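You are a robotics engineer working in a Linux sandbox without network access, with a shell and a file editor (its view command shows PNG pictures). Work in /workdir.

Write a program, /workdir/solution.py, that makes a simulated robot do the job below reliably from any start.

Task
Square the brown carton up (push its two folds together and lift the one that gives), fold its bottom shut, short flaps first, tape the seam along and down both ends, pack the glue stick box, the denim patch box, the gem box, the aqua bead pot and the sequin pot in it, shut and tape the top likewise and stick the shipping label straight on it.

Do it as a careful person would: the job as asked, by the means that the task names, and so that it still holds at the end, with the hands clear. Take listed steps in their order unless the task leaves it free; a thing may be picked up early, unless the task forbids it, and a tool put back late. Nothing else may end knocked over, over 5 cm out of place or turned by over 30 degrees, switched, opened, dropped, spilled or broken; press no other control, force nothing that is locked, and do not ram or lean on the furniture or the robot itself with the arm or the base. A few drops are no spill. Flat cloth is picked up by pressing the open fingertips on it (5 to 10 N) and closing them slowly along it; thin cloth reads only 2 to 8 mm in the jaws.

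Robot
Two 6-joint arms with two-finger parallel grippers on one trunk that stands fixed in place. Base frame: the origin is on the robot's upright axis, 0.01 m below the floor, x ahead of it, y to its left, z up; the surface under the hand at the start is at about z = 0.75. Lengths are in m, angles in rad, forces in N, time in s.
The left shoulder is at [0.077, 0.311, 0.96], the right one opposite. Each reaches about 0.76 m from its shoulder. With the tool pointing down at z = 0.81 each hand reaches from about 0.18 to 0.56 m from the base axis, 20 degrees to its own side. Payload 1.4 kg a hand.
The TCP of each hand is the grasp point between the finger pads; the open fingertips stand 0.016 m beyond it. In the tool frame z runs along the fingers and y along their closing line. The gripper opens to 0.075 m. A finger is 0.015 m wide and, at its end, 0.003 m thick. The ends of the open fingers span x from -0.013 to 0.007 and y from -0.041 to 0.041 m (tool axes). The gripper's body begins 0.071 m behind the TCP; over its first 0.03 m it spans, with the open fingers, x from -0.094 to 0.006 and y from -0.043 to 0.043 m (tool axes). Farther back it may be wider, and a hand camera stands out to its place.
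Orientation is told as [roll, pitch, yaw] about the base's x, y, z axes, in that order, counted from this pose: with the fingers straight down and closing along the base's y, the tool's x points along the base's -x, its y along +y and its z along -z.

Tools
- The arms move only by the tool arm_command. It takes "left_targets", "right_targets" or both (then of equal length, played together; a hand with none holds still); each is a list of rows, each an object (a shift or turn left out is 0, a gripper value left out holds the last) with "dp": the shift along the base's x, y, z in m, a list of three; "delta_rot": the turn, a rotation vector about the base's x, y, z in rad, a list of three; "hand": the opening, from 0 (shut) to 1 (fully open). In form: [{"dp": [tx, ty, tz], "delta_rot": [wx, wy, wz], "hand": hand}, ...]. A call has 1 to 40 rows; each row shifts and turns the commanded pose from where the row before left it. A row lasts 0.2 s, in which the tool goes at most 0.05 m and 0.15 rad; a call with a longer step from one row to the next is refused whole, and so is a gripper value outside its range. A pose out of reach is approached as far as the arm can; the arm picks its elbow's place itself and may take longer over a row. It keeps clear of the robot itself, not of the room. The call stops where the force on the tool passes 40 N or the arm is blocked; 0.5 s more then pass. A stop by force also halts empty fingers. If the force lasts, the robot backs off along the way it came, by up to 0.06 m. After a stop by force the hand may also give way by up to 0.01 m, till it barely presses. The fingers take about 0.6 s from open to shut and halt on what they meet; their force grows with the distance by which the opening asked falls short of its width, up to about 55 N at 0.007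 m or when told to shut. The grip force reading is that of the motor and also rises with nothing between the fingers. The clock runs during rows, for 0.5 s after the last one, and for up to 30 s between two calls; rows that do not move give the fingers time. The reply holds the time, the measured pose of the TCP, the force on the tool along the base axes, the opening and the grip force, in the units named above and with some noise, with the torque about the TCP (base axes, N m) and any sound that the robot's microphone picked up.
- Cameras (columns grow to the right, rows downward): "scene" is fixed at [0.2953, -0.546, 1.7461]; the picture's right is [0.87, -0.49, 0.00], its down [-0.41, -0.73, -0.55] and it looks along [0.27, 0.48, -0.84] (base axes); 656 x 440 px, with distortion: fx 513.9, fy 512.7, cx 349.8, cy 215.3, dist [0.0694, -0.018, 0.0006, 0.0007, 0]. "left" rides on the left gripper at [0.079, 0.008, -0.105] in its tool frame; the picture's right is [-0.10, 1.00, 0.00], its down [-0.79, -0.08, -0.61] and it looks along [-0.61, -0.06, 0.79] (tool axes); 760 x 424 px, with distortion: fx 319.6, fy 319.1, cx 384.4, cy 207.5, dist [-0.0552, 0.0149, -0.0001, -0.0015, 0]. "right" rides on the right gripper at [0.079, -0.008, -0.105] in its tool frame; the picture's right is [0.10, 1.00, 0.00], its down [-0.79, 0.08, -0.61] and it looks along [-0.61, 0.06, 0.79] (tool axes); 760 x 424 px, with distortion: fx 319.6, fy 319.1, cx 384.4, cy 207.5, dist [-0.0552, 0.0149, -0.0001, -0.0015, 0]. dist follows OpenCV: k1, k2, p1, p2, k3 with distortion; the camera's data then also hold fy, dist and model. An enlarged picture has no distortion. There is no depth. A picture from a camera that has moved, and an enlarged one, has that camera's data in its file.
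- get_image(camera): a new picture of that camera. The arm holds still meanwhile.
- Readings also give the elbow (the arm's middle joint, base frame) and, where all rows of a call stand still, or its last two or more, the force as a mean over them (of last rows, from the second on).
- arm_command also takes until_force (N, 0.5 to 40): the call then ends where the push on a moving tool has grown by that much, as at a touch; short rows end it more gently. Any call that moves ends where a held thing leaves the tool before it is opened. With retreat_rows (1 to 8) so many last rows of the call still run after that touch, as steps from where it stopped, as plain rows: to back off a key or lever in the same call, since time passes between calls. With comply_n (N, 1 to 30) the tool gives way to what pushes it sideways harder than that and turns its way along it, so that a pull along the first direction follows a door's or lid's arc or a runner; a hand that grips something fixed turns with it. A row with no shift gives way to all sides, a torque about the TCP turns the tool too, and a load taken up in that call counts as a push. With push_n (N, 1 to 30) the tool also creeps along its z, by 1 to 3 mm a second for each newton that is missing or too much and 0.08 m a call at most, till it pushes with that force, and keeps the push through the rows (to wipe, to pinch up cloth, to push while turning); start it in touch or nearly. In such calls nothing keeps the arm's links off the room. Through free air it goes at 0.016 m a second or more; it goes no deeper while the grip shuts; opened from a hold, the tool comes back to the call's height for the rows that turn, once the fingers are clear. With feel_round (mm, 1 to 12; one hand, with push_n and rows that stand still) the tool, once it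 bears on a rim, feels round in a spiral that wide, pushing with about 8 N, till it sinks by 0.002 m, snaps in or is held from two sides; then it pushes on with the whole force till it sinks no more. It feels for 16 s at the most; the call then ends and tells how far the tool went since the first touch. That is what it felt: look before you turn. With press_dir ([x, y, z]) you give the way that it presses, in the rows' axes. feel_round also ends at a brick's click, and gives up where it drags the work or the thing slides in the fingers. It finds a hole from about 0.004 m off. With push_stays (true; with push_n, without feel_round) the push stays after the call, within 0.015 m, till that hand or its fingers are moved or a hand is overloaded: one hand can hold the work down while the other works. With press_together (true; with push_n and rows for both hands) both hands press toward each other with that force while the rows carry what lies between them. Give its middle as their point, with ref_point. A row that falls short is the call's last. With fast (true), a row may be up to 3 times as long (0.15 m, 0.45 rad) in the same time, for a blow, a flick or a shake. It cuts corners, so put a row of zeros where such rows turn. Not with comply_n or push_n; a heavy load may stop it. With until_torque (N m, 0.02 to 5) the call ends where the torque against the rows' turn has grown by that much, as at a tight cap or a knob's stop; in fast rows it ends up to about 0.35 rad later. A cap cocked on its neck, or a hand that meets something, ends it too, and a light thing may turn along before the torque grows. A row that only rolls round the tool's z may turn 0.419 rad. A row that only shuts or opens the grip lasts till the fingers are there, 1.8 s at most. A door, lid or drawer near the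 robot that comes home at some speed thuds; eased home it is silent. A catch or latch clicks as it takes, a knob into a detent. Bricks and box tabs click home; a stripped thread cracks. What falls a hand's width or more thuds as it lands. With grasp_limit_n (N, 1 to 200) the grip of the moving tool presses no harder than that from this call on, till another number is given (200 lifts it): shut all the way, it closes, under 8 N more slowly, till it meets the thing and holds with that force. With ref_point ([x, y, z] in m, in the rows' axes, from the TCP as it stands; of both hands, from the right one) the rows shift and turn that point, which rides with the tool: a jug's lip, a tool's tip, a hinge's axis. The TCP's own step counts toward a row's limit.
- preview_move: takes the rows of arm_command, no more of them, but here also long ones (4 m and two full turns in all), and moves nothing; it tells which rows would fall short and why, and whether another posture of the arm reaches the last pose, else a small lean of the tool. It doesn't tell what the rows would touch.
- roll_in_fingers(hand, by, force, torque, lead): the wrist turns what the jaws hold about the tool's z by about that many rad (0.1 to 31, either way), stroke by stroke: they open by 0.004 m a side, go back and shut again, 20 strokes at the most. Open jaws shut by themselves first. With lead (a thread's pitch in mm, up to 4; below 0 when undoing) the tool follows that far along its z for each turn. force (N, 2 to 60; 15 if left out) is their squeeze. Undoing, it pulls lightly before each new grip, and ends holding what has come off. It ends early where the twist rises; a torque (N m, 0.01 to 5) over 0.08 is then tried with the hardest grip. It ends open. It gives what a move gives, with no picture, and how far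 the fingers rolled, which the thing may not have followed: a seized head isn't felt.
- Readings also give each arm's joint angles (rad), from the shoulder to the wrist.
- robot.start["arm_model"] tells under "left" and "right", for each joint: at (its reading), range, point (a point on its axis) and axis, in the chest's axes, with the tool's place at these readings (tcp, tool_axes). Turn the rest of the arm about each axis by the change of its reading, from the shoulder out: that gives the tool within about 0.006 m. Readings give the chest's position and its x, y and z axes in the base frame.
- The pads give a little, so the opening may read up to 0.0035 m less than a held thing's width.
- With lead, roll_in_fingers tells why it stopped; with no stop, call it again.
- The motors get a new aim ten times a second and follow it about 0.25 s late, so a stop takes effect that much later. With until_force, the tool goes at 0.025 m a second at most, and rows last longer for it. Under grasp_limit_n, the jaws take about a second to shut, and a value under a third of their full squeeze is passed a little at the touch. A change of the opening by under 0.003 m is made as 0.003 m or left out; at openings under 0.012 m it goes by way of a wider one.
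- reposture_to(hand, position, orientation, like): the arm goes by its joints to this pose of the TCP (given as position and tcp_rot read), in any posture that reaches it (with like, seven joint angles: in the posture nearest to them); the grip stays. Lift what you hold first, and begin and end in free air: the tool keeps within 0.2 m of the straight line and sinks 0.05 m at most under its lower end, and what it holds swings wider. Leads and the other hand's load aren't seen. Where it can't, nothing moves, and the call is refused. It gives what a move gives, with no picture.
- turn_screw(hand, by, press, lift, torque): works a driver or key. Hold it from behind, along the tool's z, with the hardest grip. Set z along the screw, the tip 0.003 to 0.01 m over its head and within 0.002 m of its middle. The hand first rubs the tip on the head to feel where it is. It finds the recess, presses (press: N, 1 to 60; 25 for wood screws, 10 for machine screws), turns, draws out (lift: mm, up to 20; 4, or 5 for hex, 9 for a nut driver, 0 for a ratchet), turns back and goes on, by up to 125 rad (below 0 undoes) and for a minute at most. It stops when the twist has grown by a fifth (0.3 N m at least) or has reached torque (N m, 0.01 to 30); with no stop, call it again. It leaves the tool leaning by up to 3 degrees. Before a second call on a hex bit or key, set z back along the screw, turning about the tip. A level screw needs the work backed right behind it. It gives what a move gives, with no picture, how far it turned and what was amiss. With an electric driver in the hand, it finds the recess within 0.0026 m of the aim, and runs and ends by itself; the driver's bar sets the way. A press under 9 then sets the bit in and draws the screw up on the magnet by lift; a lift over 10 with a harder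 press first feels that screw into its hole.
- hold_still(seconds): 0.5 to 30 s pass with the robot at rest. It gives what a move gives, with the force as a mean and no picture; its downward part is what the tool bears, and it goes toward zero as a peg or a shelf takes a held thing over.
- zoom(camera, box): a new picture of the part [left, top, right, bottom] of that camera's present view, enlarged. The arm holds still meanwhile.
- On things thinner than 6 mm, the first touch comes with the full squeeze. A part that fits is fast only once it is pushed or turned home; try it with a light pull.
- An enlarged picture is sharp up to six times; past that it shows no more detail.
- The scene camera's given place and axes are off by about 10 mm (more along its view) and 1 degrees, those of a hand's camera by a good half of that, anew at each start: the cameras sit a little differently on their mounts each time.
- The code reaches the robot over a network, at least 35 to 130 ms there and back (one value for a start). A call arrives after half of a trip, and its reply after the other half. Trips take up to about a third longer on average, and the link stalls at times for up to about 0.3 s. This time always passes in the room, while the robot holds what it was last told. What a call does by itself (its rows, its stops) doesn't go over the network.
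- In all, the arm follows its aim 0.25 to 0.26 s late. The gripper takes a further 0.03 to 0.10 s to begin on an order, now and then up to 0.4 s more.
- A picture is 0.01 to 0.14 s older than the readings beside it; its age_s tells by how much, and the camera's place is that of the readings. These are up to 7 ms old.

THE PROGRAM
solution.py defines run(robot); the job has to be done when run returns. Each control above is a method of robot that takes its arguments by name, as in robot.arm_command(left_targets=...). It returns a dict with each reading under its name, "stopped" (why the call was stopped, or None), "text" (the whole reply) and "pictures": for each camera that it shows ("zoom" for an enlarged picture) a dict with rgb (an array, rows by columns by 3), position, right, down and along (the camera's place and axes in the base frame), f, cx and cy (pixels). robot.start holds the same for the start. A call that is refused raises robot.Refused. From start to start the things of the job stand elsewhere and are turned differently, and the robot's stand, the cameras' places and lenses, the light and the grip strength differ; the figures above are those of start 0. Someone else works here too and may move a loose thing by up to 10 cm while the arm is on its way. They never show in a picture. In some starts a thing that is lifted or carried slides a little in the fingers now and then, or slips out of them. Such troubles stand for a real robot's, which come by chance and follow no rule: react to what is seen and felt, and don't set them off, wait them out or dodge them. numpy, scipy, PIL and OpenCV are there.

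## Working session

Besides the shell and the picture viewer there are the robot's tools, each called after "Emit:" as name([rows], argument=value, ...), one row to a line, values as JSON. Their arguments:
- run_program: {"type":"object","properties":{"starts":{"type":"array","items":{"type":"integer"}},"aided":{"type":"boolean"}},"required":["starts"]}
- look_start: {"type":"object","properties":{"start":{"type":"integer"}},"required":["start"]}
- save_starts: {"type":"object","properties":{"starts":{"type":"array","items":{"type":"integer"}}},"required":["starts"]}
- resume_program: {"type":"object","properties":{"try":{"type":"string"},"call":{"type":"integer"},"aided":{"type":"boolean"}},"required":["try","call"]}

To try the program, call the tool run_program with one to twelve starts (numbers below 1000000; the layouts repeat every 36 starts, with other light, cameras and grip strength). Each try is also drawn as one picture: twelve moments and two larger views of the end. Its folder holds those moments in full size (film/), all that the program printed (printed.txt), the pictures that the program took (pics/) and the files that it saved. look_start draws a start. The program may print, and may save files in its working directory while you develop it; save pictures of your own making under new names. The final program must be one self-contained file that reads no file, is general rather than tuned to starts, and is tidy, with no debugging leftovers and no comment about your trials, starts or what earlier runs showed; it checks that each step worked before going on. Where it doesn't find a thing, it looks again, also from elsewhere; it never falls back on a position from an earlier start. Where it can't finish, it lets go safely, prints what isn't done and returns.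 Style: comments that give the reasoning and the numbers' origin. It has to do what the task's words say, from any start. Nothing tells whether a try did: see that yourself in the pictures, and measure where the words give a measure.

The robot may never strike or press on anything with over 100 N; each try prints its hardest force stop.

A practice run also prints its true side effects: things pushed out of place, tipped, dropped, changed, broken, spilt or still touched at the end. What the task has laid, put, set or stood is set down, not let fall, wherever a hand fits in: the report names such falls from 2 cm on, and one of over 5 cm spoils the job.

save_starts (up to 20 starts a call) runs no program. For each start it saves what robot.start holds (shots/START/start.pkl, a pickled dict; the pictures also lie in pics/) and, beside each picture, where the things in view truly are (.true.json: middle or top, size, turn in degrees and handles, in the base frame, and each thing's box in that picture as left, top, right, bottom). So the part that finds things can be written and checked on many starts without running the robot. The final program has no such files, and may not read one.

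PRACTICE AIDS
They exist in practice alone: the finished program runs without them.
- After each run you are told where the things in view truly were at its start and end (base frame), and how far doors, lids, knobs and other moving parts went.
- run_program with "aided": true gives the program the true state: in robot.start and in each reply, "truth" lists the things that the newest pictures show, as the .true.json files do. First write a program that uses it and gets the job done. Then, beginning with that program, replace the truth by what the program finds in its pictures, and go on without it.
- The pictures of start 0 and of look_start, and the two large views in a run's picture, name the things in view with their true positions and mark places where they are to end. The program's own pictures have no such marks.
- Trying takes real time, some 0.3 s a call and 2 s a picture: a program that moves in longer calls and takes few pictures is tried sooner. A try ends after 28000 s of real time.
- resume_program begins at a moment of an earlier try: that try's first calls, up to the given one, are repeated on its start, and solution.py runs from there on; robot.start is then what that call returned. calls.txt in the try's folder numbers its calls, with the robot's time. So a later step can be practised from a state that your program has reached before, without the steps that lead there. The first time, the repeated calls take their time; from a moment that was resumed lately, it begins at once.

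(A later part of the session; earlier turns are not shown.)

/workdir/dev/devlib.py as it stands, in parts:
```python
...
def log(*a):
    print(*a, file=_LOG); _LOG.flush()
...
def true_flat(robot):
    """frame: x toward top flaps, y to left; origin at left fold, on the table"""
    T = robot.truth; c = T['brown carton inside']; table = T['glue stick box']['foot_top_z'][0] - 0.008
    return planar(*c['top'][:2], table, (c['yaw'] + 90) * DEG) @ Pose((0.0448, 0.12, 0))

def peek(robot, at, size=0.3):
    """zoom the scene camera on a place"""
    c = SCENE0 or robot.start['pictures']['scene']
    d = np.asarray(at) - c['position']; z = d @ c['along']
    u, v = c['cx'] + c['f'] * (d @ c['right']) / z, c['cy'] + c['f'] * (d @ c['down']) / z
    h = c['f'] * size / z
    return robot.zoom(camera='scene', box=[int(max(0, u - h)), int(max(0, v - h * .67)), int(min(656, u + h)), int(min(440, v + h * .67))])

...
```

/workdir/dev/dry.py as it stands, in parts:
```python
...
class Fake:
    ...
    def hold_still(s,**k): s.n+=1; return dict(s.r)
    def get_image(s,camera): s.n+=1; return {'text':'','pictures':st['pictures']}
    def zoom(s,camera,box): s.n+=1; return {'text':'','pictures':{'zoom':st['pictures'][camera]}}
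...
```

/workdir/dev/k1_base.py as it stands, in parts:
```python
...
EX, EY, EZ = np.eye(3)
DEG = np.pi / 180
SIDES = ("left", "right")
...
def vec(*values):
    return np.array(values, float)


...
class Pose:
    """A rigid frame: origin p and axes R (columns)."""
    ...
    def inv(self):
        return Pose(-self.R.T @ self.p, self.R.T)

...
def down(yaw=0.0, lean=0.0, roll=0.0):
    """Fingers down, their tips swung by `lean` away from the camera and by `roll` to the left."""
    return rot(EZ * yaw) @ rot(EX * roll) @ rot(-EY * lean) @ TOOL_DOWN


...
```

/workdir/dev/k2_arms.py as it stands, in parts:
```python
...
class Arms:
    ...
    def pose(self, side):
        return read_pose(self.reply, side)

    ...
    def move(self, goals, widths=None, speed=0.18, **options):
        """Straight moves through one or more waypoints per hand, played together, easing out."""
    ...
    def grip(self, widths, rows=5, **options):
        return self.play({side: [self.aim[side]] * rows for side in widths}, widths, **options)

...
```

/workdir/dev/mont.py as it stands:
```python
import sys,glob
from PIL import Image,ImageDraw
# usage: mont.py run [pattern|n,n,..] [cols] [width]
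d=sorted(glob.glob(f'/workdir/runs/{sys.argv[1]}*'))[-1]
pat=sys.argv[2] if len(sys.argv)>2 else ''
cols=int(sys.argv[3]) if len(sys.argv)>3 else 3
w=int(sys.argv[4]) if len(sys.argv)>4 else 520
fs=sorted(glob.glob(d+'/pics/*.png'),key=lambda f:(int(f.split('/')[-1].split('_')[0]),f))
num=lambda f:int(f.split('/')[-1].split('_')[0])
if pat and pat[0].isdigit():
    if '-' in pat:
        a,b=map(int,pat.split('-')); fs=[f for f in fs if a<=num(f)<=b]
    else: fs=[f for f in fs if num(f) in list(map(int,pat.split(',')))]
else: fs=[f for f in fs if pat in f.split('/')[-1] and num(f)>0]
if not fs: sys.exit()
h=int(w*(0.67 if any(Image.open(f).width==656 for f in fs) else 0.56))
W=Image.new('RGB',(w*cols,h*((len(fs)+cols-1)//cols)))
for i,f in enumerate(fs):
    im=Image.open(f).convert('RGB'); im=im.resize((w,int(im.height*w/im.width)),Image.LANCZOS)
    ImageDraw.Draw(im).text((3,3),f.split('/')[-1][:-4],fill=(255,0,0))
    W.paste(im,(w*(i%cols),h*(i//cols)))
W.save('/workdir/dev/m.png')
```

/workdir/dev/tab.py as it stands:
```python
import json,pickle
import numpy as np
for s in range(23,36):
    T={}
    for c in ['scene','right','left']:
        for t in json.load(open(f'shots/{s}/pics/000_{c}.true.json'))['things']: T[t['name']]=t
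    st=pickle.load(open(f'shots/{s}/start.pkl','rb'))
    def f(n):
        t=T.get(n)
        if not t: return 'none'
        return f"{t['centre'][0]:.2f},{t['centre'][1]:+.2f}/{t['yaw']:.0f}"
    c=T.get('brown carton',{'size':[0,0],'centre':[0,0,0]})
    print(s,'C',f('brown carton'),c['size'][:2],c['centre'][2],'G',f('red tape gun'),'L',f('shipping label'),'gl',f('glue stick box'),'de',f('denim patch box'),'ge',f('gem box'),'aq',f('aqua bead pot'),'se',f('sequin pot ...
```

View /workdir/dev/m.png

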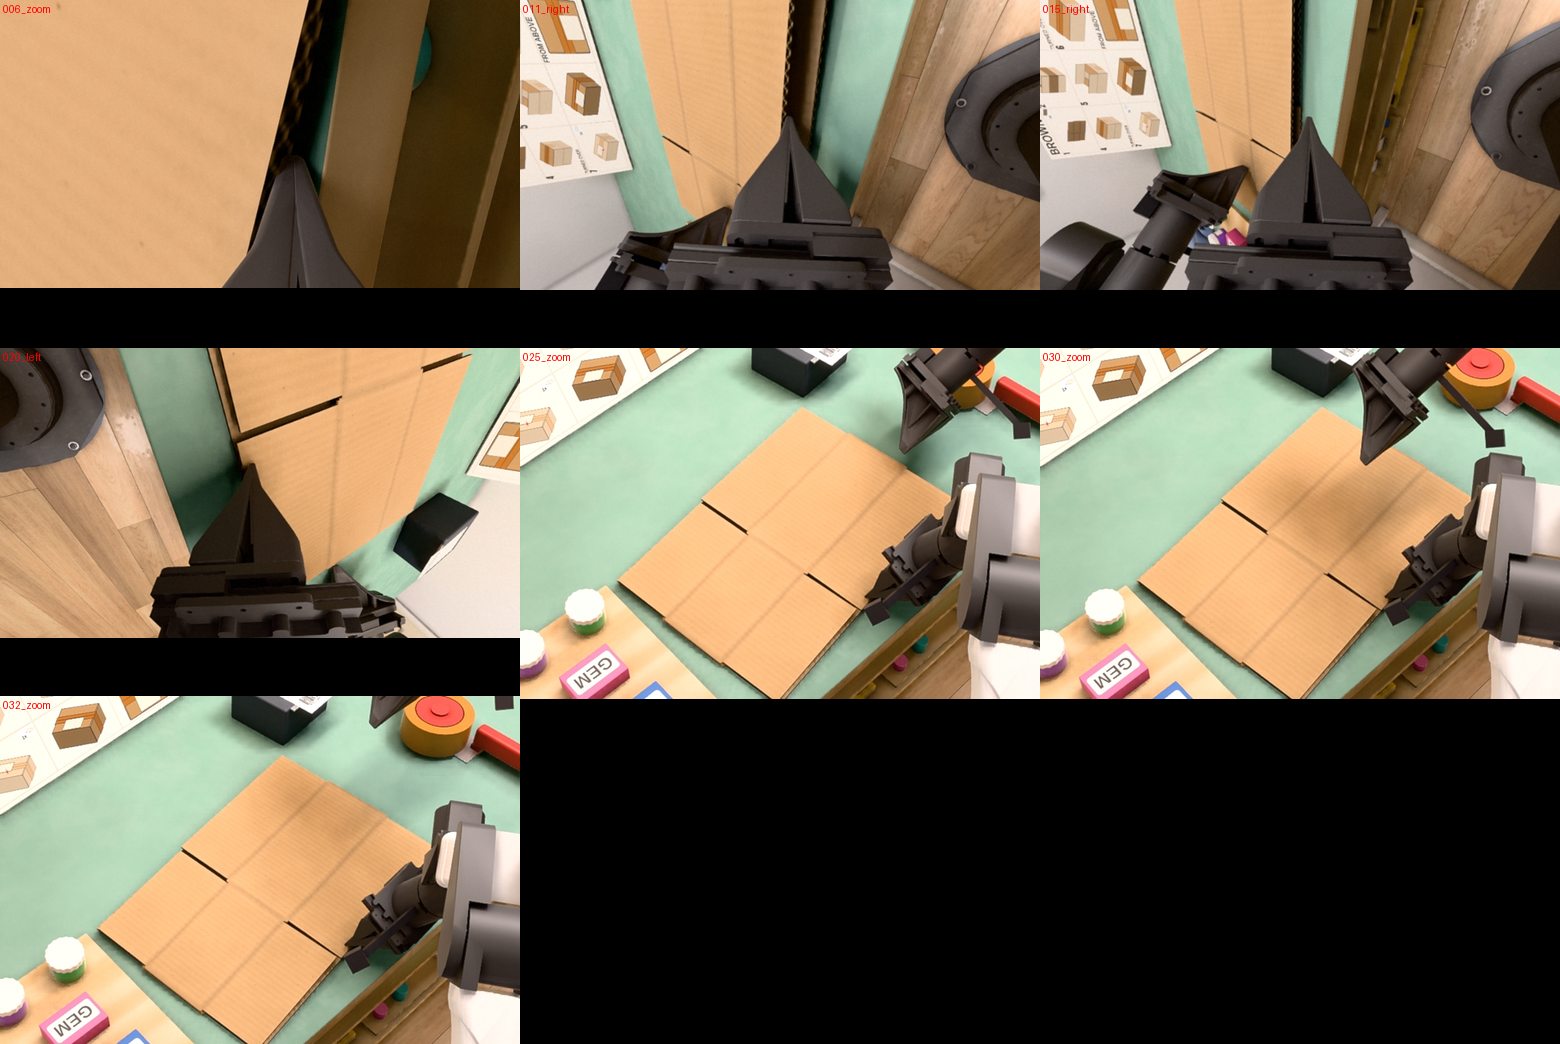

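Emit:
run_program(starts=[27], aided=true)

```text
start 27: the program ran to its end; ended at 52 s after 45 calls; force stops 0; side effects: order carton back is still touched; picture: runs/017_start27/film.png
truly, at the start (base frame, m): brown carton middle [0.391, -0.045, 0.738], turned -91.0 degrees; glue stick box middle [0.276, 0.196, 0.756], turned 92.0 degrees; brown carton inside top [0.346, -0.044, 0.825], turned -91.0 degrees; denim patch box middle [0.356, 0.199, 0.755], turned 92.0 degrees; gem box middle [0.438, 0.201, 0.757], turned 92.0 degrees; aqua bead pot middle [0.517, 0.159, 0.763], turned 92.0 degrees; sequin pot middle [0.514, 0.249, 0.763], turned 92.0 degrees; shipping label middle [0.586, -0.395, 0.811], turned -91.0 degrees; brown carton back bottom flap middle [0.292, -0.212, 0.748], turned to 0.0 degrees (shut 90.0, open 0.0); brown carton front bottom flap middle [0.297, -0.043, 0.738], turned to 0.0 degrees (shut 90.0, open 0.0); brown carton back wall middle [0.386, -0.215, 0.748], turned to 178.0 degrees (shut 90.0, open 0.0); brown carton left bottom flap middle [0.302, -0.008, 0.745], turned to 0.0 degrees (shut 90.0, open 0.0); brown carton left wall middle [0.391, -0.01, 0.745], turned to 2.0 degrees (shut 90.0, open 0.0); brown carton back top flap middle [0.48, -0.217, 0.748], turned to 0.0 degrees (shut 90.0, open 0.0); brown carton front top flap middle [0.484, -0.047, 0.738], turned to 0.0 degrees (shut 90.0, open 0.0); brown carton left top flap middle [0.481, -0.012, 0.745], turned to 0.0 degrees (shut 90.0, open 0.0)
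truly, at the end (base frame, m): brown carton middle [0.375, -0.174, 0.742], turned -92.0 degrees; glue stick box middle [0.276, 0.196, 0.756], turned 92.0 degrees; brown carton inside top [0.331, -0.175, 0.829], turned -92.0 degrees; denim patch box middle [0.356, 0.199, 0.755], turned 92.0 degrees; gem box middle [0.438, 0.201, 0.757], turned 92.0 degrees; aqua bead pot middle [0.517, 0.159, 0.763], turned 92.0 degrees; sequin pot middle [0.514, 0.249, 0.763], turned 92.0 degrees; shipping label middle [0.586, -0.395, 0.811], turned -91.0 degrees; brown carton back wall middle [0.37, -0.344, 0.746], turned to 178.0 degrees (shut 90.0, open 0.0); brown carton right top flap middle [0.459, -0.381, 0.738], turned to 0.2 degrees (shut 90.0, open 0.0); brown carton back top flap middle [0.464, -0.347, 0.746], turned to 0.1 degrees (shut 90.0, open 0.0); brown carton back bottom flap middle [0.277, -0.341, 0.746], turned to 0.1 degrees (shut 90.0, open 0.0); red tape gun middle [0.289, -0.501, 0.765], turned -39.0 degrees; order board middle [0.396, 0.2, 0.74], turned 92.0 degrees; brown carton left wall middle [0.376, -0.139, 0.75], turned to 2.0 degrees (shut 90.0, open 0.0); brown carton left top flap middle [0.466, -0.142, 0.75], turned to 0.3 degrees (shut 90.0, open 0.0)
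truly, parts that move: brown carton back bottom flap turns from 90 (shut) to 0 (open) degrees: 0 at the start, 0 to 0.1 on the way, 0.1 at the end; brown carton front bottom flap turns from 90 (shut) to 0 (open) degrees: 0 at the start, 0 to 0 on the way, -0 at the end; brown carton back wall turns from 90 (shut) to 0 (open) degrees: 178 at the start, 178 to 178 on the way, 178 at the end; brown carton left bottom flap turns from 90 (shut) to 0 (open) degrees: 0 at the start, 0 to 0.3 on the way, 0.3 at the end; brown carton left wall turns from 90 (shut) to 0 (open) degrees: 2 at the start, 2 to 2 on the way, 2 at the end; brown carton back top flap turns from 90 (shut) to 0 (open) degrees: 0 at the start, 0 to 0.1 on the way, 0.1 at the end; brown carton front top flap turns from 90 (shut) to 0 (open) degrees: 0 at the start, 0 to 0 on the way, -0 at the end; brown carton left top flap turns from 90 (shut) to 0 (open) degrees: 0 at the start, 0 to 0.3 on the way, 0.3 at the end
```

```bash
cd /workdir && sed -i 's/^if not fs: sys.exit()/if not fs: Image.new("RGB",(8,8)).save("\/workdir\/dev\/m.png"); sys.exit()/' dev/mont.py && dev/L "" 3 420
```

```text
runs/017_start27
#1 arm_ t=3.6 | L[0.396 0.097 0.78 ] e[2 0 2] r[1 0 0] F[-8  2  2] w0.0 | R[ 0.39  -0.364  0.779] e[ 3 -3  2] r[-1 -1  0] F[-7  6  4] w0.0 C[0.391, -0.045, 0.738] y-91 t0 W=2.0
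#2 arm_ t=5.2 | L[0.394 0.098 0.748] e[0 3 0] r[1 0 0] F[-2  3  8] w0.0 | R[ 0.388 -0.357  0.767] e[ 2 -1 12] r[ 0  0 -1] F[ 3 -4  8] w0.0
#3 arm_ t=6.1 | R[ 0.388 -0.354  0.766] e[ 2  2 11] r[0 0 0] F[ 3 -3 10] w0.0
#4 arm_ t=7.1 | R[ 0.388 -0.351  0.765] e[ 2  5 10] r[1 0 0] F[ 1  1 13] w0.0
#5 arm_ t=8.0 | R[ 0.388 -0.353  0.764] e[2 4 9] r[1 0 0] F[ 4  0 16] w0.0
#6 arm_ t=9.0 | R[ 0.388 -0.353  0.763] e[2 3 8] r[1 0 0] F[ 2  2 18] w0.0
#7 arm_ t=10.1 | L[0.396 0.076 0.749] e[ 2 -5  0] r[ 0 -1 -1] F[-5  5  6] w0.0 | R[ 0.388 -0.35   0.764] e[2 4 9] r[1 0 0] F[ 7 -3 17] w0.0 C[0.39, -0.051, 0.738] y-91 t0 W=2.0
[ 0.002 -0.01   0.   ] [ 0.002 -0.414  0.017]
#8 zoom left C[0.39, -0.051, 0.738] y-91 t0 W=2.0
#9 zoom right C[0.39, -0.051, 0.738] y-91 t0 W=2.0
#10 arm_ t=11.8 | L[0.392 0.038 0.769] e[ -2 -42  20] r[-8 -2 -4] F[-3  2  1] w0.0 | R[ 0.37  -0.307  0.778] e[-17  47  23] r[11  9 -3] F[ 2 -4 14] w0.0 C[0.389, -0.07, 0.738] y-91 t0 W=2.0
[-0.002 -0.049  0.022] [-0.018 -0.369  0.034]
#11 arm_ t=13.4 | L[0.38  0.002 0.792] e[-14 -78  44] r[-17  -1  -8] F[-1  2 -4] w0.0 | R[ 0.364 -0.265  0.788] e[-23  89  33] r[20 14 -5] F[0 0 5] w0.0 C[0.391, -0.063, 0.738] y-92 t0 W=2.0  !! the right forearm leant on something, up to 4 N
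[-0.014 -0.086  0.048] [-0.025 -0.326  0.046]
#12 arm_ t=15.3 | R[ 0.365 -0.264  0.816] e[-21  87  28] r[21 15 -5] F[ 6 -5 -5] w0.0
#13 zoom scene C[0.391, -0.063, 0.738] y-92 t0 W=2.0
wall 2.0
#14 arm_ t=17.0 | R[ 0.367 -0.266  0.795] e[-20  88  40] r[21 14 -5] F[-5  3  4] w0.0
#15 arm_ t=18.8 | L[0.391 0.098 0.749] e[-3  0 -2] r[-1  1  0] F[ 6 -2 -4] w0.0 | R[ 0.379 -0.351  0.751] e[-7 10 -4] r[3 2 0] F[ 0  2 -2] w0.0 C[0.391, -0.064, 0.742] y-92 t2 W=2.0
#16 arm_ t=19.9 | L[0.397 0.074 0.776] e[ 0 -2 -2] r[0 0 0] F[ 1  2 -4] w0.0 | R[ 0.378 -0.381  0.761] e[ -3   2 -16] r[1 0 0] F[ 1  2 -5] w0.0 C[0.391, -0.064, 0.738] y-92 t0 W=2.0
#17 arm_ t=21.3 | L[0.397 0.076 0.748] e[0 2 0] r[1 0 0] F[1 2 7] w0.0 | R[ 0.375 -0.376  0.752] e[-6  2 -6] r[0 1 1] F[-1 -2  4] w0.0
#18 arm_ t=22.2 | R[ 0.377 -0.376  0.754] e[-4  2 -4] r[0 1 0] F[-4  2 -1] w0.0
#19 arm_ t=23.2 | R[ 0.384 -0.379  0.756] e[ 3 -1 -2] r[0 0 0] F[ 3 -4 -4] w0.0
#20 arm_ t=24.1 | R[ 0.376 -0.375  0.755] e[-5  3 -4] r[0 1 0] F[ 6 -7 -4] w0.0 C[0.391, -0.063, 0.738] y-92 t0 W=2.0
#21 arm_ t=25.1 | R[ 0.381 -0.377  0.756] e[ 0  1 -2] r[0 0 0] F[-1 -1 -4] w0.0
#22 arm_ t=26.5 | L[0.396 0.053 0.749] e[ 0 -5  1] r[ 0 -1 -1] F[-5  3  4] w0.0 | R[ 0.379 -0.373  0.758] e[-2  3  0] r[1 1 0] F[ 6 -6 -4] w0.0 C[0.39, -0.072, 0.738] y-92 t0 W=2.0
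[ 0.001 -0.01   0.001] [-0.002 -0.415  0.011]
#23 zoom left C[0.39, -0.073, 0.738] y-92 t0 W=2.0
#24 zoom right C[0.39, -0.073, 0.738] y-92 t0 W=2.0
#25 arm_ t=28.2 | L[0.392 0.017 0.77 ] e[ -4 -41  21] r[-8 -2 -4] F[-4  3 -1] w0.0 | R[ 0.371 -0.326  0.784] e[-10  50  26] r[11  7 -2] F[ 1 -1  3] w0.0 C[0.388, -0.098, 0.738] y-92 t0 W=2.0
[-0.003 -0.048  0.023] [-0.012 -0.366  0.039]
#26 arm_ t=29.7 | L[ 0.382 -0.022  0.796] e[-14 -80  48] r[-17  -2  -9] F[ 1  1 -4] w0.0 | R[ 0.368 -0.288  0.81 ] e[-13  88  52] r[20 13 -6] F[-1  1  2] w0.0
[-0.012 -0.089  0.051] [-0.017 -0.327  0.068]
#27 arm_ t=31.7 | R[ 0.368 -0.283  0.836] e[-13  90  49] r[21 14 -6] F[ 5 -4 -6] w0.0
#28 zoom scene C[0.388, -0.098, 0.738] y-92 t0 W=2.0
wall 2.0
#29 arm_ t=33.3 | R[ 0.372 -0.286  0.813] e[-9 90 54] r[21 13 -6] F[-4  3  3] w0.0
#30 arm_ t=35.1 | L[0.394 0.076 0.749] e[-3  0 -2] r[-1  1  0] F[ 7 -2 -5] w0.0 | R[ 0.383 -0.383  0.761] e[2 0 3] r[1 0 0] F[-1  2 -2] w0.0
#31 arm_ t=36.4 | L[0.392 0.044 0.776] e[-2  0 -3] r[0 0 0] F[-1  0 -4] w0.0 | R[ 0.382 -0.416  0.779] e[ 4 -3  2] r[-1 -1  0] F[-8  8  3] w0.0
#32 arm_ t=37.7 | L[0.394 0.046 0.749] e[0 3 0] r[1 0 0] F[-1  3  8] w0.0 | R[ 0.379 -0.406  0.764] e[ 1  3 12] r[ 1  1 -1] F[-1  1  7] w0.0
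#33 arm_ t=38.7 | R[ 0.379 -0.407  0.758] e[1 2 6] r[ 0  0 -1] F[-4  4 10] w0.0
#34 arm_ t=39.6 | R[ 0.379 -0.407  0.758] e[1 2 6] r[ 0  0 -1] F[-3  5 10] w0.0
#35 arm_ t=40.6 | R[ 0.379 -0.407  0.756] e[1 2 4] r[0 0 0] F[-5  7 10] w0.0
#36 arm_ t=41.5 | R[ 0.38  -0.406  0.756] e[2 3 4] r[1 0 0] F[-3  6 11] w0.0
#37 arm_ t=42.9 | L[0.396 0.024 0.749] e[ 3 -4  1] r[ 0 -1  0] F[-4  5  5] w0.0 | R[ 0.379 -0.401  0.747] e[ 1  6 -5] r[1 0 0] F[ 1 -1  4] w0.0 C[0.388, -0.098, 0.742] y-92 t2 W=2.0
[ 0.003 -0.009  0.001] [ 0.001 -0.411  0.   ]
#38 zoom left C[0.388, -0.098, 0.742] y-92 t2 W=2.0
#39 zoom right C[0.388, -0.098, 0.742] y-92 t2 W=2.0
#40 arm_ t=44.5 | L[ 0.392 -0.009  0.767] e[ -1 -37  19] r[-7 -3 -4] F[-3  4 -1] w0.0 | R[ 0.368 -0.356  0.761] e[-10  50   9] r[11  7 -1] F[-2  0  4] w0.0 C[0.384, -0.133, 0.753] y-92 t4 W=2.0
[ 0.    -0.043  0.02 ] [-0.013 -0.366  0.017]
#41 arm_ t=46.1 | L[ 0.381 -0.05   0.795] e[-12 -77  46] r[-16  -4  -9] F[-1  3 -3] w0.0 | R[ 0.363 -0.314  0.79 ] e[-15  93  38] r[21 14 -6] F[0 0 4] w0.0 C[0.373, -0.174, 0.773] y-91 t8 W=2.0
[-0.011 -0.086  0.05 ] [-0.019 -0.322  0.049]
#42 arm_ t=48.3 | R[ 0.372 -0.315  0.818] e[-6 89 31] r[21 12 -6] F[ 6 -4 -6] w0.0
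#43 zoom scene C[0.373, -0.174, 0.773] y-91 t8 W=2.0
wall 2.0
#44 arm_ t=49.9 | R[ 0.368 -0.315  0.8  ] e[-10  92  48] r[21 14 -6] F[-7  5  4] w0.0
#45 arm_ t=51.6 | L[0.389 0.044 0.75 ] e[-4 -1 -1] r[-1  1  0] F[ 6 -3 -5] w0.0 | R[ 0.375 -0.408  0.752] e[-3  6  0] r[ 3  1 -1] F[ 0  2 -1] w0.0 C[0.375, -0.174, 0.742] y-92 t2 W=2.0
real time 59
```

View /workdir/dev/m.png

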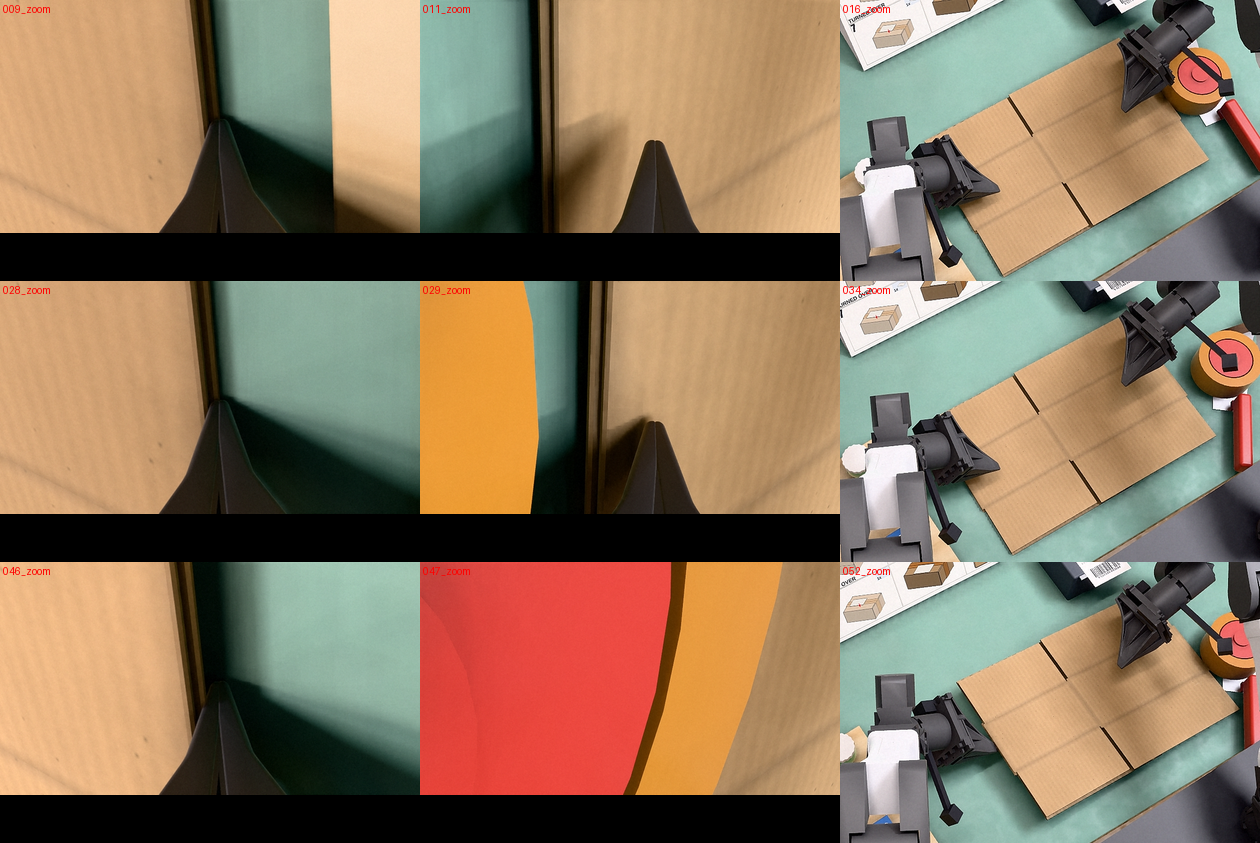

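```bash
cd /workdir && python3 dev/tab.py
```

```text
23 C none [0, 0] 0 G none L 0.76,-0.11/-85 gl 0.71,+0.44/-94 de 0.63,+0.45/-94 ge 0.54,+0.45/-94 aq 0.47,+0.50/-94 se 0.46,+0.41/-94 cam [ 0.49 -0.33  1.62]
24 C 0.48,+0.01/-106 [0.24, 0.101] 0.733 G none L 0.69,-0.37/-90 gl 0.39,+0.28/83 de 0.47,+0.27/83 ge 0.55,+0.26/83 aq 0.62,+0.20/83 se 0.63,+0.29/83 cam [0.1  0.51 1.66]
25 C none [0, 0] 0 G none L 0.75,-0.14/-92 gl 0.58,+0.43/-81 de 0.50,+0.41/-81 ge 0.42,+0.40/-81 aq 0.34,+0.43/-81 se 0.35,+0.34/-81 cam [ 0.53 -0.53  1.51]
26 C 0.42,+0.03/-99 [0.24, 0.101] 0.746 G 0.40,-0.39/-4 L 0.64,-0.26/-96 gl 0.59,+0.33/-75 de 0.51,+0.31/-75 ge 0.43,+0.29/-75 aq 0.34,+0.31/-75 se 0.37,+0.23/-75 cam [-0.   -0.32  1.71]
27 C 0.39,-0.04/-91 [0.24, 0.101] 0.738 G none L 0.59,-0.40/-91 gl 0.28,+0.20/92 de 0.36,+0.20/92 ge 0.44,+0.20/92 aq 0.52,+0.16/92 se 0.51,+0.25/92 cam [0.11 0.21 1.85]
28 C 0.49,+0.02/-91 [0.24, 0.101] 0.75 G none L 0.67,-0.27/-87 gl 0.62,+0.33/-80 de 0.54,+0.32/-80 ge 0.46,+0.30/-80 aq 0.37,+0.33/-80 se 0.39,+0.24/-80 cam [ 0.12 -0.6   1.43]
29 C 0.51,+0.03/-86 [0.24, 0.101] 0.733 G none L 0.71,-0.30/-94 gl 0.71,+0.31/-85 de 0.64,+0.30/-85 ge 0.55,+0.29/-85 aq 0.47,+0.33/-85 se 0.48,+0.24/-85 cam [ 0.37 -0.47  1.62]
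30 C 0.35,-0.07/-59 [0.24, 0.101] 0.743 G 0.33,-0.45/-5 L 0.55,-0.37/-102 gl 0.50,+0.22/-91 de 0.42,+0.22/-91 ge 0.34,+0.22/-91 aq 0.26,+0.27/-91 se 0.26,+0.18/-91 cam [-0.69 -0.77  2.03]
31 C 0.51,+0.10/-104 [0.24, 0.101] 0.746 G none L 0.72,-0.16/-88 gl 0.44,+0.28/179 de 0.44,+0.36/179 ge 0.44,+0.44/179 aq 0.49,+0.52/179 se 0.40,+0.52/179 cam [ 0.33 -0.48  1.58]
32 C 0.51,+0.10/-71 [0.24, 0.101] 0.751 G none L 0.75,-0.20/-99 gl 0.65,+0.39/-79 de 0.57,+0.37/-79 ge 0.49,+0.35/-79 aq 0.41,+0.39/-79 se 0.42,+0.30/-79 cam [ 0.36 -0.46  1.65]
33 C 0.39,+0.00/-79 [0.24, 0.101] 0.733 G 0.43,-0.45/11 L 0.65,-0.32/-75 gl 0.69,+0.28/-88 de 0.61,+0.28/-88 ge 0.53,+0.28/-88 aq 0.45,+0.32/-88 se 0.45,+0.23/-88 cam [ 0.23 -0.51  1.62]
34 C 0.53,+0.10/-111 [0.24, 0.101] 0.741 G none L 0.74,-0.21/-74 gl 0.61,+0.37/-87 de 0.54,+0.37/-87 ge 0.45,+0.36/-87 aq 0.37,+0.40/-87 se 0.38,+0.31/-87 cam [ 0.22 -0.57  1.49]
35 C 0.39,-0.04/-109 [0.24, 0.101] 0.749 G 0.34,-0.43/-4 L 0.57,-0.36/-99 gl 0.49,+0.22/-91 de 0.41,+0.22/-91 ge 0.33,+0.22/-91 aq 0.25,+0.27/-91 se 0.25,+0.18/-91 cam [ 0.12 -0.3   2.13]
```

```bash
cd /workdir && cat > dev/e1.py <<'EOF'
def experiment(robot, A):
    L,R=SIDES
    C=true_flat(robot)
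    def tip(p,Rm): return C@Pose(p,Rm)@Pose((-0.001,0,-0.016))
    def at(s): return C.inv()@(A.pose(s)@(0.001,0,0.016))
    def F(*f): return C.R@vec(*f)
    RL=down(-1.57,0.45,0.35); RR=down(0.9,0.55,0)
    A.move({L:tip((-0.15,-0.27,0.03),RL),R:tip((0.02,-0.285,0.04),RR)},{L:0,R:0.03})
    A.move({L:tip((-0.148,-0.27,0.002),RL),R:tip((0.02,-0.285,0.012),RR)},speed=0.08)
    A.grip({L:0,R:0.03},rows=3,push={R:F(0,0,-14),L:F(0,0,-1)})
    A.move({L:tip((-0.134,-0.27,0.002),RL),R:A.aim[R]},speed=0.03,push={R:F(-3,0,-14),L:F(6,0,-1)})
    robot.zoom(camera=L,box=[280,110,480,222])
    for a,fr in ((15,6),(40,4),(70,2),(90,2)):
        t=a*DEG; r=0.083
        f=vec(fr*np.cos(t)+3*np.sin(t),0,-fr*np.sin(t)+3*np.cos(t))
        A.move({L:tip((-0.053-r*np.cos(t),-0.27,0.002+r*np.sin(t)),RL),R:A.aim[R]},speed=0.05,push={L:F(*f),R:F(-3,0,-14)})
    peek(robot,C@(0,-0.2,0.05),0.35)
    A.move({L:tip((-0.16,-0.25,0.06),RL),R:A.aim[R]},speed=0.08,push={L:0*EZ,R:F(0,0,-8)})
    robot.hold_still(seconds=3)
    peek(robot,C@(0,-0.2,0.05),0.35)
    C=true_flat(robot)
    RL2=down(-1.57,0.4,0.6); RR2=down(0,0.3,0.6)
    A.move({L:[tip((-0.14,-0.2,0.025),RL2),tip((-0.095,-0.2,0.015),RL2),tip((-0.09,-0.2,0.005),RL2)]},speed=0.1)
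    A.grip({L:0},rows=3,push={L:-EZ*12})
    log('z1',at(L))
    robot.get_image(camera=L)
    A.move({R:[tip((0.02,-0.3,0.06),RR),tip((-0.02,-0.43,0.04),RR2),tip((-0.02,-0.425,0.0),RR2)]},push={R:0*EZ},speed=0.12)
    A.move({R:tip((-0.02,-0.408,0),RR2)},speed=0.05,push={R:F(0,5,-1)})
    for a,fr in ((10,5),(25,5),(45,3),(70,2),(90,2)):
        t=a*DEG; r=0.168
        f=vec(0,fr*np.cos(t)+3*np.sin(t),-fr*np.sin(t)+3*np.cos(t))
        A.move({R:tip((-0.02,-0.243-r*np.cos(t),r*np.sin(t)-0.005),RR2),L:A.aim[L]},speed=0.08,push={R:F(*f),L:F(0,-3,-12)})
        if a in(25,90): peek(robot,C@(0,-0.2,0.05),0.35)
    A.move({R:tip((0,-0.38,0.2),RR2),L:A.aim[L]},speed=0.08,push={R:0*EZ,L:-EZ*10})
    peek(robot,C@(0,-0.2,0.05),0.35)
    robot.hold_still(seconds=5);robot.hold_still(seconds=10)
EOF
dev/B e1.py 24; python3 dev/dry.py 28
```

```text
dry calls 29 worst margin (np.float64(0.311), 1, 'left', array([0.238, 0.461, 0.961]))
dry calls 29 worst margin (np.float64(0.164), 1, 'left', array([0.227, 0.47 , 1.005]))
```

Emit:
run_program(starts=[24], aided=true)

```text
start 24: the program ran to its end; ended at 56 s after 29 calls; force stops 2, the hardest at 44 N; side effects: none; picture: runs/018_start24/film.png
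truly, at the start (base frame, m): brown carton middle [0.485, 0.009, 0.733], turned -106.0 degrees; glue stick box middle [0.389, 0.277, 0.751], turned 83.0 degrees; brown carton inside top [0.442, 0.021, 0.82], turned -106.0 degrees; denim patch box middle [0.468, 0.267, 0.75], turned 83.0 degrees; gem box middle [0.549, 0.257, 0.752], turned 83.0 degrees; aqua bead pot middle [0.621, 0.203, 0.758], turned 83.0 degrees; sequin pot middle [0.632, 0.292, 0.758], turned 83.0 degrees; shipping label middle [0.694, -0.367, 0.806], turned -90.0 degrees; brown carton back bottom flap middle [0.349, -0.129, 0.743], turned to 0.0 degrees (shut 90.0, open 0.0); brown carton front bottom flap middle [0.395, 0.035, 0.733], turned to 0.0 degrees (shut 90.0, open 0.0); brown carton left bottom flap middle [0.408, 0.067, 0.74], turned to 0.0 degrees (shut 90.0, open 0.0); brown carton back wall middle [0.44, -0.154, 0.743], turned to 178.0 degrees (shut 90.0, open 0.0); brown carton left wall middle [0.495, 0.043, 0.74], turned to 2.0 degrees (shut 90.0, open 0.0); brown carton back top flap middle [0.53, -0.18, 0.743], turned to 0.0 degrees (shut 90.0, open 0.0); brown carton front top flap middle [0.576, -0.016, 0.733], turned to 0.0 degrees (shut 90.0, open 0.0); brown carton left top flap middle [0.581, 0.019, 0.74], turned to 0.0 degrees (shut 90.0, open 0.0)
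truly, at the end (base frame, m): brown carton middle [0.534, -0.023, 0.733], turned -110.0 degrees; glue stick box middle [0.389, 0.277, 0.751], turned 83.0 degrees; brown carton inside top [0.492, -0.008, 0.82], turned -110.0 degrees; denim patch box middle [0.468, 0.267, 0.75], turned 83.0 degrees; gem box middle [0.549, 0.257, 0.752], turned 83.0 degrees; aqua bead pot middle [0.621, 0.203, 0.758], turned 83.0 degrees; sequin pot middle [0.632, 0.292, 0.758], turned 83.0 degrees; shipping label middle [0.694, -0.367, 0.806], turned -90.0 degrees; brown carton front bottom flap middle [0.445, 0.009, 0.733], turned to -0.0 degrees (shut 90.0, open 0.0); brown carton back bottom flap middle [0.387, -0.151, 0.743], turned to 0.2 degrees (shut 90.0, open 0.0); brown carton left bottom flap middle [0.461, 0.041, 0.74], turned to 0.0 degrees (shut 90.0, open 0.0); brown carton back wall middle [0.476, -0.183, 0.743], turned to 178.0 degrees (shut 90.0, open 0.0); brown carton left wall middle [0.546, 0.01, 0.74], turned to 2.0 degrees (shut 90.0, open 0.0); brown carton right wall middle [0.463, -0.216, 0.736], turned to 2.0 degrees (shut 90.0, open 0.0); brown carton front top flap middle [0.622, -0.055, 0.733], turned to 0.1 degrees (shut 90.0, open 0.0); brown carton back top flap middle [0.564, -0.215, 0.743], turned to 0.0 degrees (shut 90.0, open 0.0)
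truly, parts that move: brown carton back bottom flap turns from 90 (shut) to 0 (open) degrees: 0 at the start, -12.7 to 0.5 on the way, 0.2 at the end; brown carton front bottom flap turns from 90 (shut) to 0 (open) degrees: 0 at the start, -0.1 to 0 on the way, -0 at the end; brown carton left bottom flap turns from 90 (shut) to 0 (open) degrees: 0 at the start, 0 to 0 on the way, 0 at the end; brown carton back wall turns from 90 (shut) to 0 (open) degrees: 178 at the start, 178 to 178 on the way, 178 at the end; brown carton left wall turns from 90 (shut) to 0 (open) degrees: 2 at the start, 2 to 2 on the way, 2 at the end; brown carton back top flap turns from 90 (shut) to 0 (open) degrees: 0 at the start, 0 to 0 on the way, 0 at the end; brown carton front top flap turns from 90 (shut) to 0 (open) degrees: 0 at the start, 0 to 0.1 on the way, 0.1 at the end; brown carton left top flap turns from 90 (shut) to 0 (open) degrees: 0 at the start, 0 to 0 on the way, 0 at the end
```

```bash
cd /workdir && dev/L "" 4 400
```

```text
runs/018_start24
#1 arm_ t=4.4 | L[ 0.296 -0.086  0.776] e[0 1 1] r[0 0 0] F[-3  7  4] w0.0 | R[ 0.451 -0.162  0.785] e[-2 -2  0] r[ 0  0 -1] F[-1  1  4] w30.5 C[0.485, 0.009, 0.733] y-106 t0 W=2.0
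#2 arm_ t=6.0 | L[ 0.297 -0.087  0.748] e[-1  0  1] r[0 0 0] F[-3  5  3] w0.0 | R[ 0.452 -0.161  0.76 ] e[-1 -1  3] r[0 0 0] F[-1  0  6] w30.5 C[0.485, 0.01, 0.737] y-105 t2 W=2.0
#3 arm_ t=7.2 | L[ 0.296 -0.087  0.746] e[-2  1 -1] r[0 0 0] F[-1  3  2] w0.0 | R[ 0.449 -0.163  0.757] e[-3 -3  0] r[0 1 0] F[-1  0 20] w30.5
#4 arm_ t=8.6 | L[ 0.31 -0.09  0.75] e[-2  1  4] r[0 0 1] F[-15  12   7] w0.0 | R[ 0.445 -0.16   0.755] e[-8  0 -2] r[0 2 0] F[ 2 -3 19] w30.2
#6 arm_ t=10.2 | L[ 0.319 -0.09   0.766] e[ 7  1 -2] r[ 0 -1  1] F[-8  2 -7] w0.0 | R[ 0.445 -0.16   0.755] e[-7  0 -2] r[0 1 0] F[ 2 -3 18] w30.2 C[0.487, 0.01, 0.737] y-105 t2 bb=-5 W=2.0
#7 arm_ t=11.8 | L[ 0.321 -0.09   0.776] e[ -8   6 -24] r[1 1 0] F[-7  1 -9] w0.0 | R[ 0.446 -0.16   0.756] e[-7  0 -1] r[0 1 0] F[ 1 -2 20] w30.2 C[0.488, 0.01, 0.737] y-106 t2 bb=-12 W=2.0
#8 arm_ t=12.9 | L[ 0.322 -0.09   0.777] e[-41  16 -48] r[1 2 0] F[-9  3 -7] w0.0 | R[ 0.446 -0.16   0.756] e[-7  0 -1] r[0 1 0] F[ 2 -3 20] w30.2 C[0.488, 0.01, 0.737] y-106 t2 bb=-13 W=2.0  !! left hand out of reach, approached as far as the arm can: row 2 (row 2: the arm would meet the other arm; short by 0.006 m and 0.017 ra
#9 arm_ t=13.7 | L[ 0.318 -0.089  0.776] e[-72  25 -54] r[2 3 0] F[ 1 -1  1] w0.0 | R[ 0.453 -0.159  0.76 ] e[7 1 5] r[ 0 -1  0] F[ 0 -1  3] w30.5 C[0.489, 0.01, 0.737] y-106 t2 W=2.0  !! left hand out of reach, approached as far as the arm can: row 1 (row 1: the arm would meet the other arm; short by 0.008 m and 0.0 rad) / righ
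#11 arm_ t=15.5 | L[ 0.295 -0.064  0.802] e[ 2  1 -3] r[0 0 0] F[ 6 -6 -3] w0.0 | R[ 0.452 -0.16   0.759] e[-1 -1 -2] r[0 0 0] F[ 1 -1 12] w30.5
#12 hold t=19.1 | L[ 0.295 -0.065  0.802] e[ 3  0 -3] r[0 0 0] F[ 6 -6 -3] w0.0 | R[ 0.452 -0.16   0.759] e[-1 -1 -2] r[0 0 0] F[ 2  0 12] w30.5
#14 arm_ t=21.5 | L[ 0.365 -0.027  0.751] e[-9 11  2] r[3 1 1] F[-16  12  18] w0.0 C[0.521, -0.012, 0.733] y-112 t0 W=2.0
#15 arm_ t=22.9 | L[ 0.362 -0.026  0.748] e[-12  12  -1] r[3 2 0] F[-10   5  27] w0.0 C[0.522, -0.013, 0.733] y-112 t0 W=2.0
z1 [-0.105 -0.191  0.004]
#17 arm_ t=26.4 | R[ 0.363 -0.294  0.755] e[-17  -5  11] r[0 3 1] F[-1 -1  0] w30.5 C[0.526, -0.016, 0.733] y-112 t0 W=2.0  !! stopped in row 14 (right hand): the force on the tool passed its limit at 44 N (the readings are from after the stop); the commanded pose is now the measured one
#18 arm_ t=27.9 | R[ 0.371 -0.287  0.755] e[-13 -15  11] r[1 2 0] F[-1  0  3] w30.5 C[0.527, -0.017, 0.733] y-112 t0 W=2.0  !! stopped in row 5 (right hand): the force on the tool passed its limit at 40 N (the readings are from after the stop); the commanded pose is now the measured one
#19 arm_ t=29.1 | L[ 0.375 -0.06   0.77 ] e[  1 -22  22] r[-3 -2 -1] F[-2  6  3] w0.0 | R[ 0.388 -0.256  0.78 ] e[ 4 16 12] r[ 4 -2  2] F[-2  0 -5] w30.5 C[0.534, -0.023, 0.733] y-110 t0 W=2.0
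#20 arm_ t=30.8 | L[ 0.375 -0.062  0.77 ] e[  1 -24  22] r[-4 -2 -2] F[-3  5  3] w0.0 | R[ 0.389 -0.242  0.821] e[ 1 18 11] r[ 5 -1  3] F[-1  0 -6] w30.5
#22 arm_ t=32.5 | L[ 0.375 -0.062  0.77 ] e[  1 -24  22] r[-4 -2 -2] F[-3  4  4] w0.0 | R[ 0.397 -0.213  0.864] e[-1 14  7] r[ 3 -1  2] F[-1 -1 -5] w30.5
#23 arm_ t=34.4 | L[ 0.375 -0.062  0.77 ] e[  1 -24  22] r[-4 -2 -2] F[-3  5  3] w0.0 | R[ 0.411 -0.158  0.901] e[-3 11  4] r[2 0 2] F[-2 -1 -4] w30.5
#24 arm_ t=36.0 | L[ 0.375 -0.062  0.77 ] e[  1 -24  22] r[-4 -2 -2] F[-3  5  3] w0.0 | R[ 0.424 -0.106  0.904] e[-5  7 -3] r[1 1 1] F[-8 -3 -1] w30.5
#26 arm_ t=39.1 | L[ 0.386 -0.053  0.773] e[ 12 -15  25] r[-2 -4  0] F[-2  2  0] w0.0 | R[ 0.41  -0.253  0.942] e[-1 -2 -2] r[ 0  1 -1] F[ 3  1 -4] w30.5
#28 hold t=44.9 | L[ 0.386 -0.053  0.773] e[ 12 -15  25] r[-2 -4  0] F[-3  2  0] w0.0 | R[ 0.41  -0.253  0.944] e[-1 -2  0] r[0 0 0] F[ 2  1 -4] w30.5
#29 hold t=55.5 | L[ 0.386 -0.053  0.773] e[ 12 -15  25] r[-2 -4  0] F[-3  2  0] w0.0 | R[ 0.41  -0.253  0.944] e[-1 -2  0] r[0 0 0] F[ 2  1 -4] w30.5
real time 50
```

View /workdir/dev/m.png

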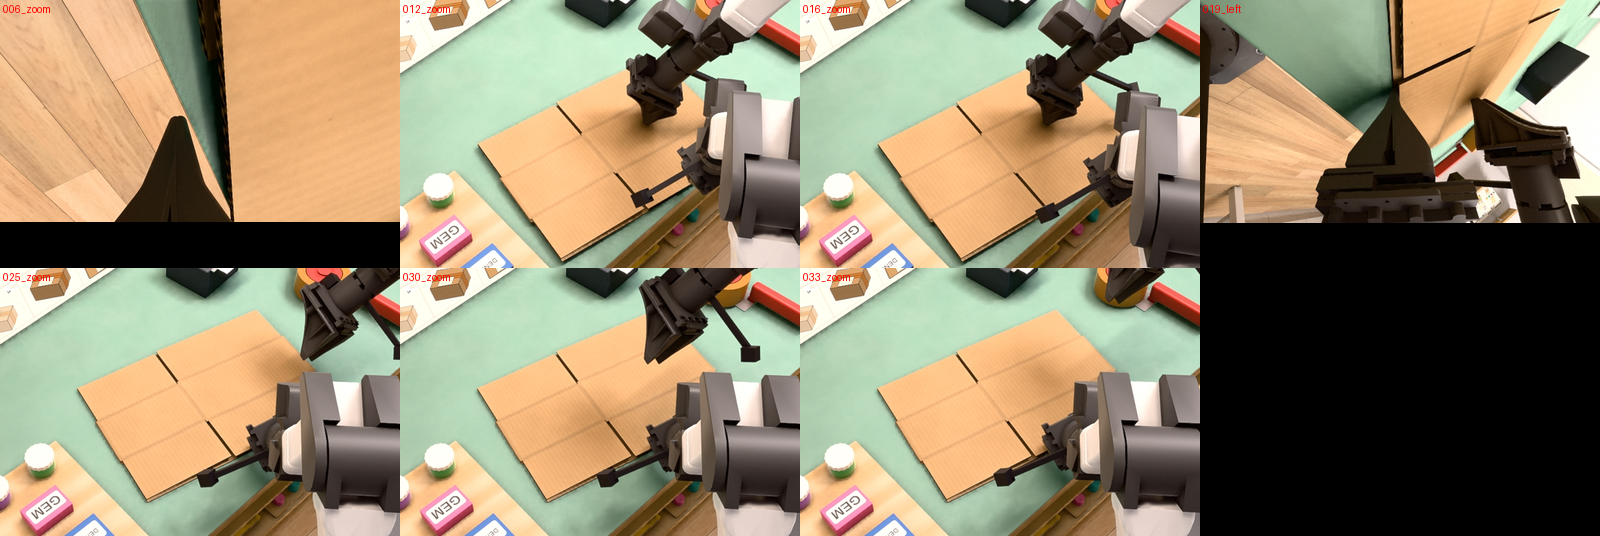

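```bash
cd /workdir && sed -n '/^def experiment/,$p' runs/007_start10/solution.py; ls runs/007_start10/pics | wc -l; python3 dev/mont.py 007_start10 left 5 300; cat runs/007_start10/pics/$(ls runs/007_start10/pics | grep left.json | head -2 | tail -1)
```

```text
def experiment(robot, A):
    rng=np.random.default_rng(1)
    def ok(side,a,b):
        return all(margin(side,a.toward(b,s))>0.03 for s in np.linspace(0.1,1,12))
    A.move({'right':Pose((0.2,-0.25,0.95),down(0,0.0))})
    g=robot.truth.get('red tape gun')
    if g:
        peek(robot,g['centre'],0.25)
        peek(robot,np.array(g['centre'])+[0.1,-0.03,0],0.12)
    for i in range(70):
        G={}
        small = i%3==2
        for side in SIDES:
            while True:
                if small: P=A.aim[side].shifted(rng.normal(0,0.012,3)).turned(rng.normal(0,0.04,3))
                else: P=Pose((rng.uniform(0.28,0.68),-MIRROR[side]*rng.uniform(0.12,0.42),rng.uniform(0.89,1.02)),down(rng.uniform(-0.7,0.7),rng.uniform(0,1.2),rng.uniform(-0.5,0.5)))
                if ok(side,A.aim[side],P): break
            G[side]=P
        A.move(G,speed=[0.2,0.1][i%2])
        if i%4==0: A.grip({'left':0.075,'right':0.075},rows=2)
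        if i%3==0:
            robot.get_image(camera='left');robot.get_image(camera='right')
106
{"position": [0.3787, 0.346, 0.9806], "right": [-0.4932, 0.8689, -0.0431], "down": [0.4337, 0.2885, 0.8536], "along": [0.7541, 0.4023, -0.5191], "f": 319.6, "cx": 384.4, "cy": 207.5, "fy": 319.1, "dist": [-0.0552, 0.0149, -0.0001, -0.0015, 0], "model": "radial", "age_s": 0.083}
```

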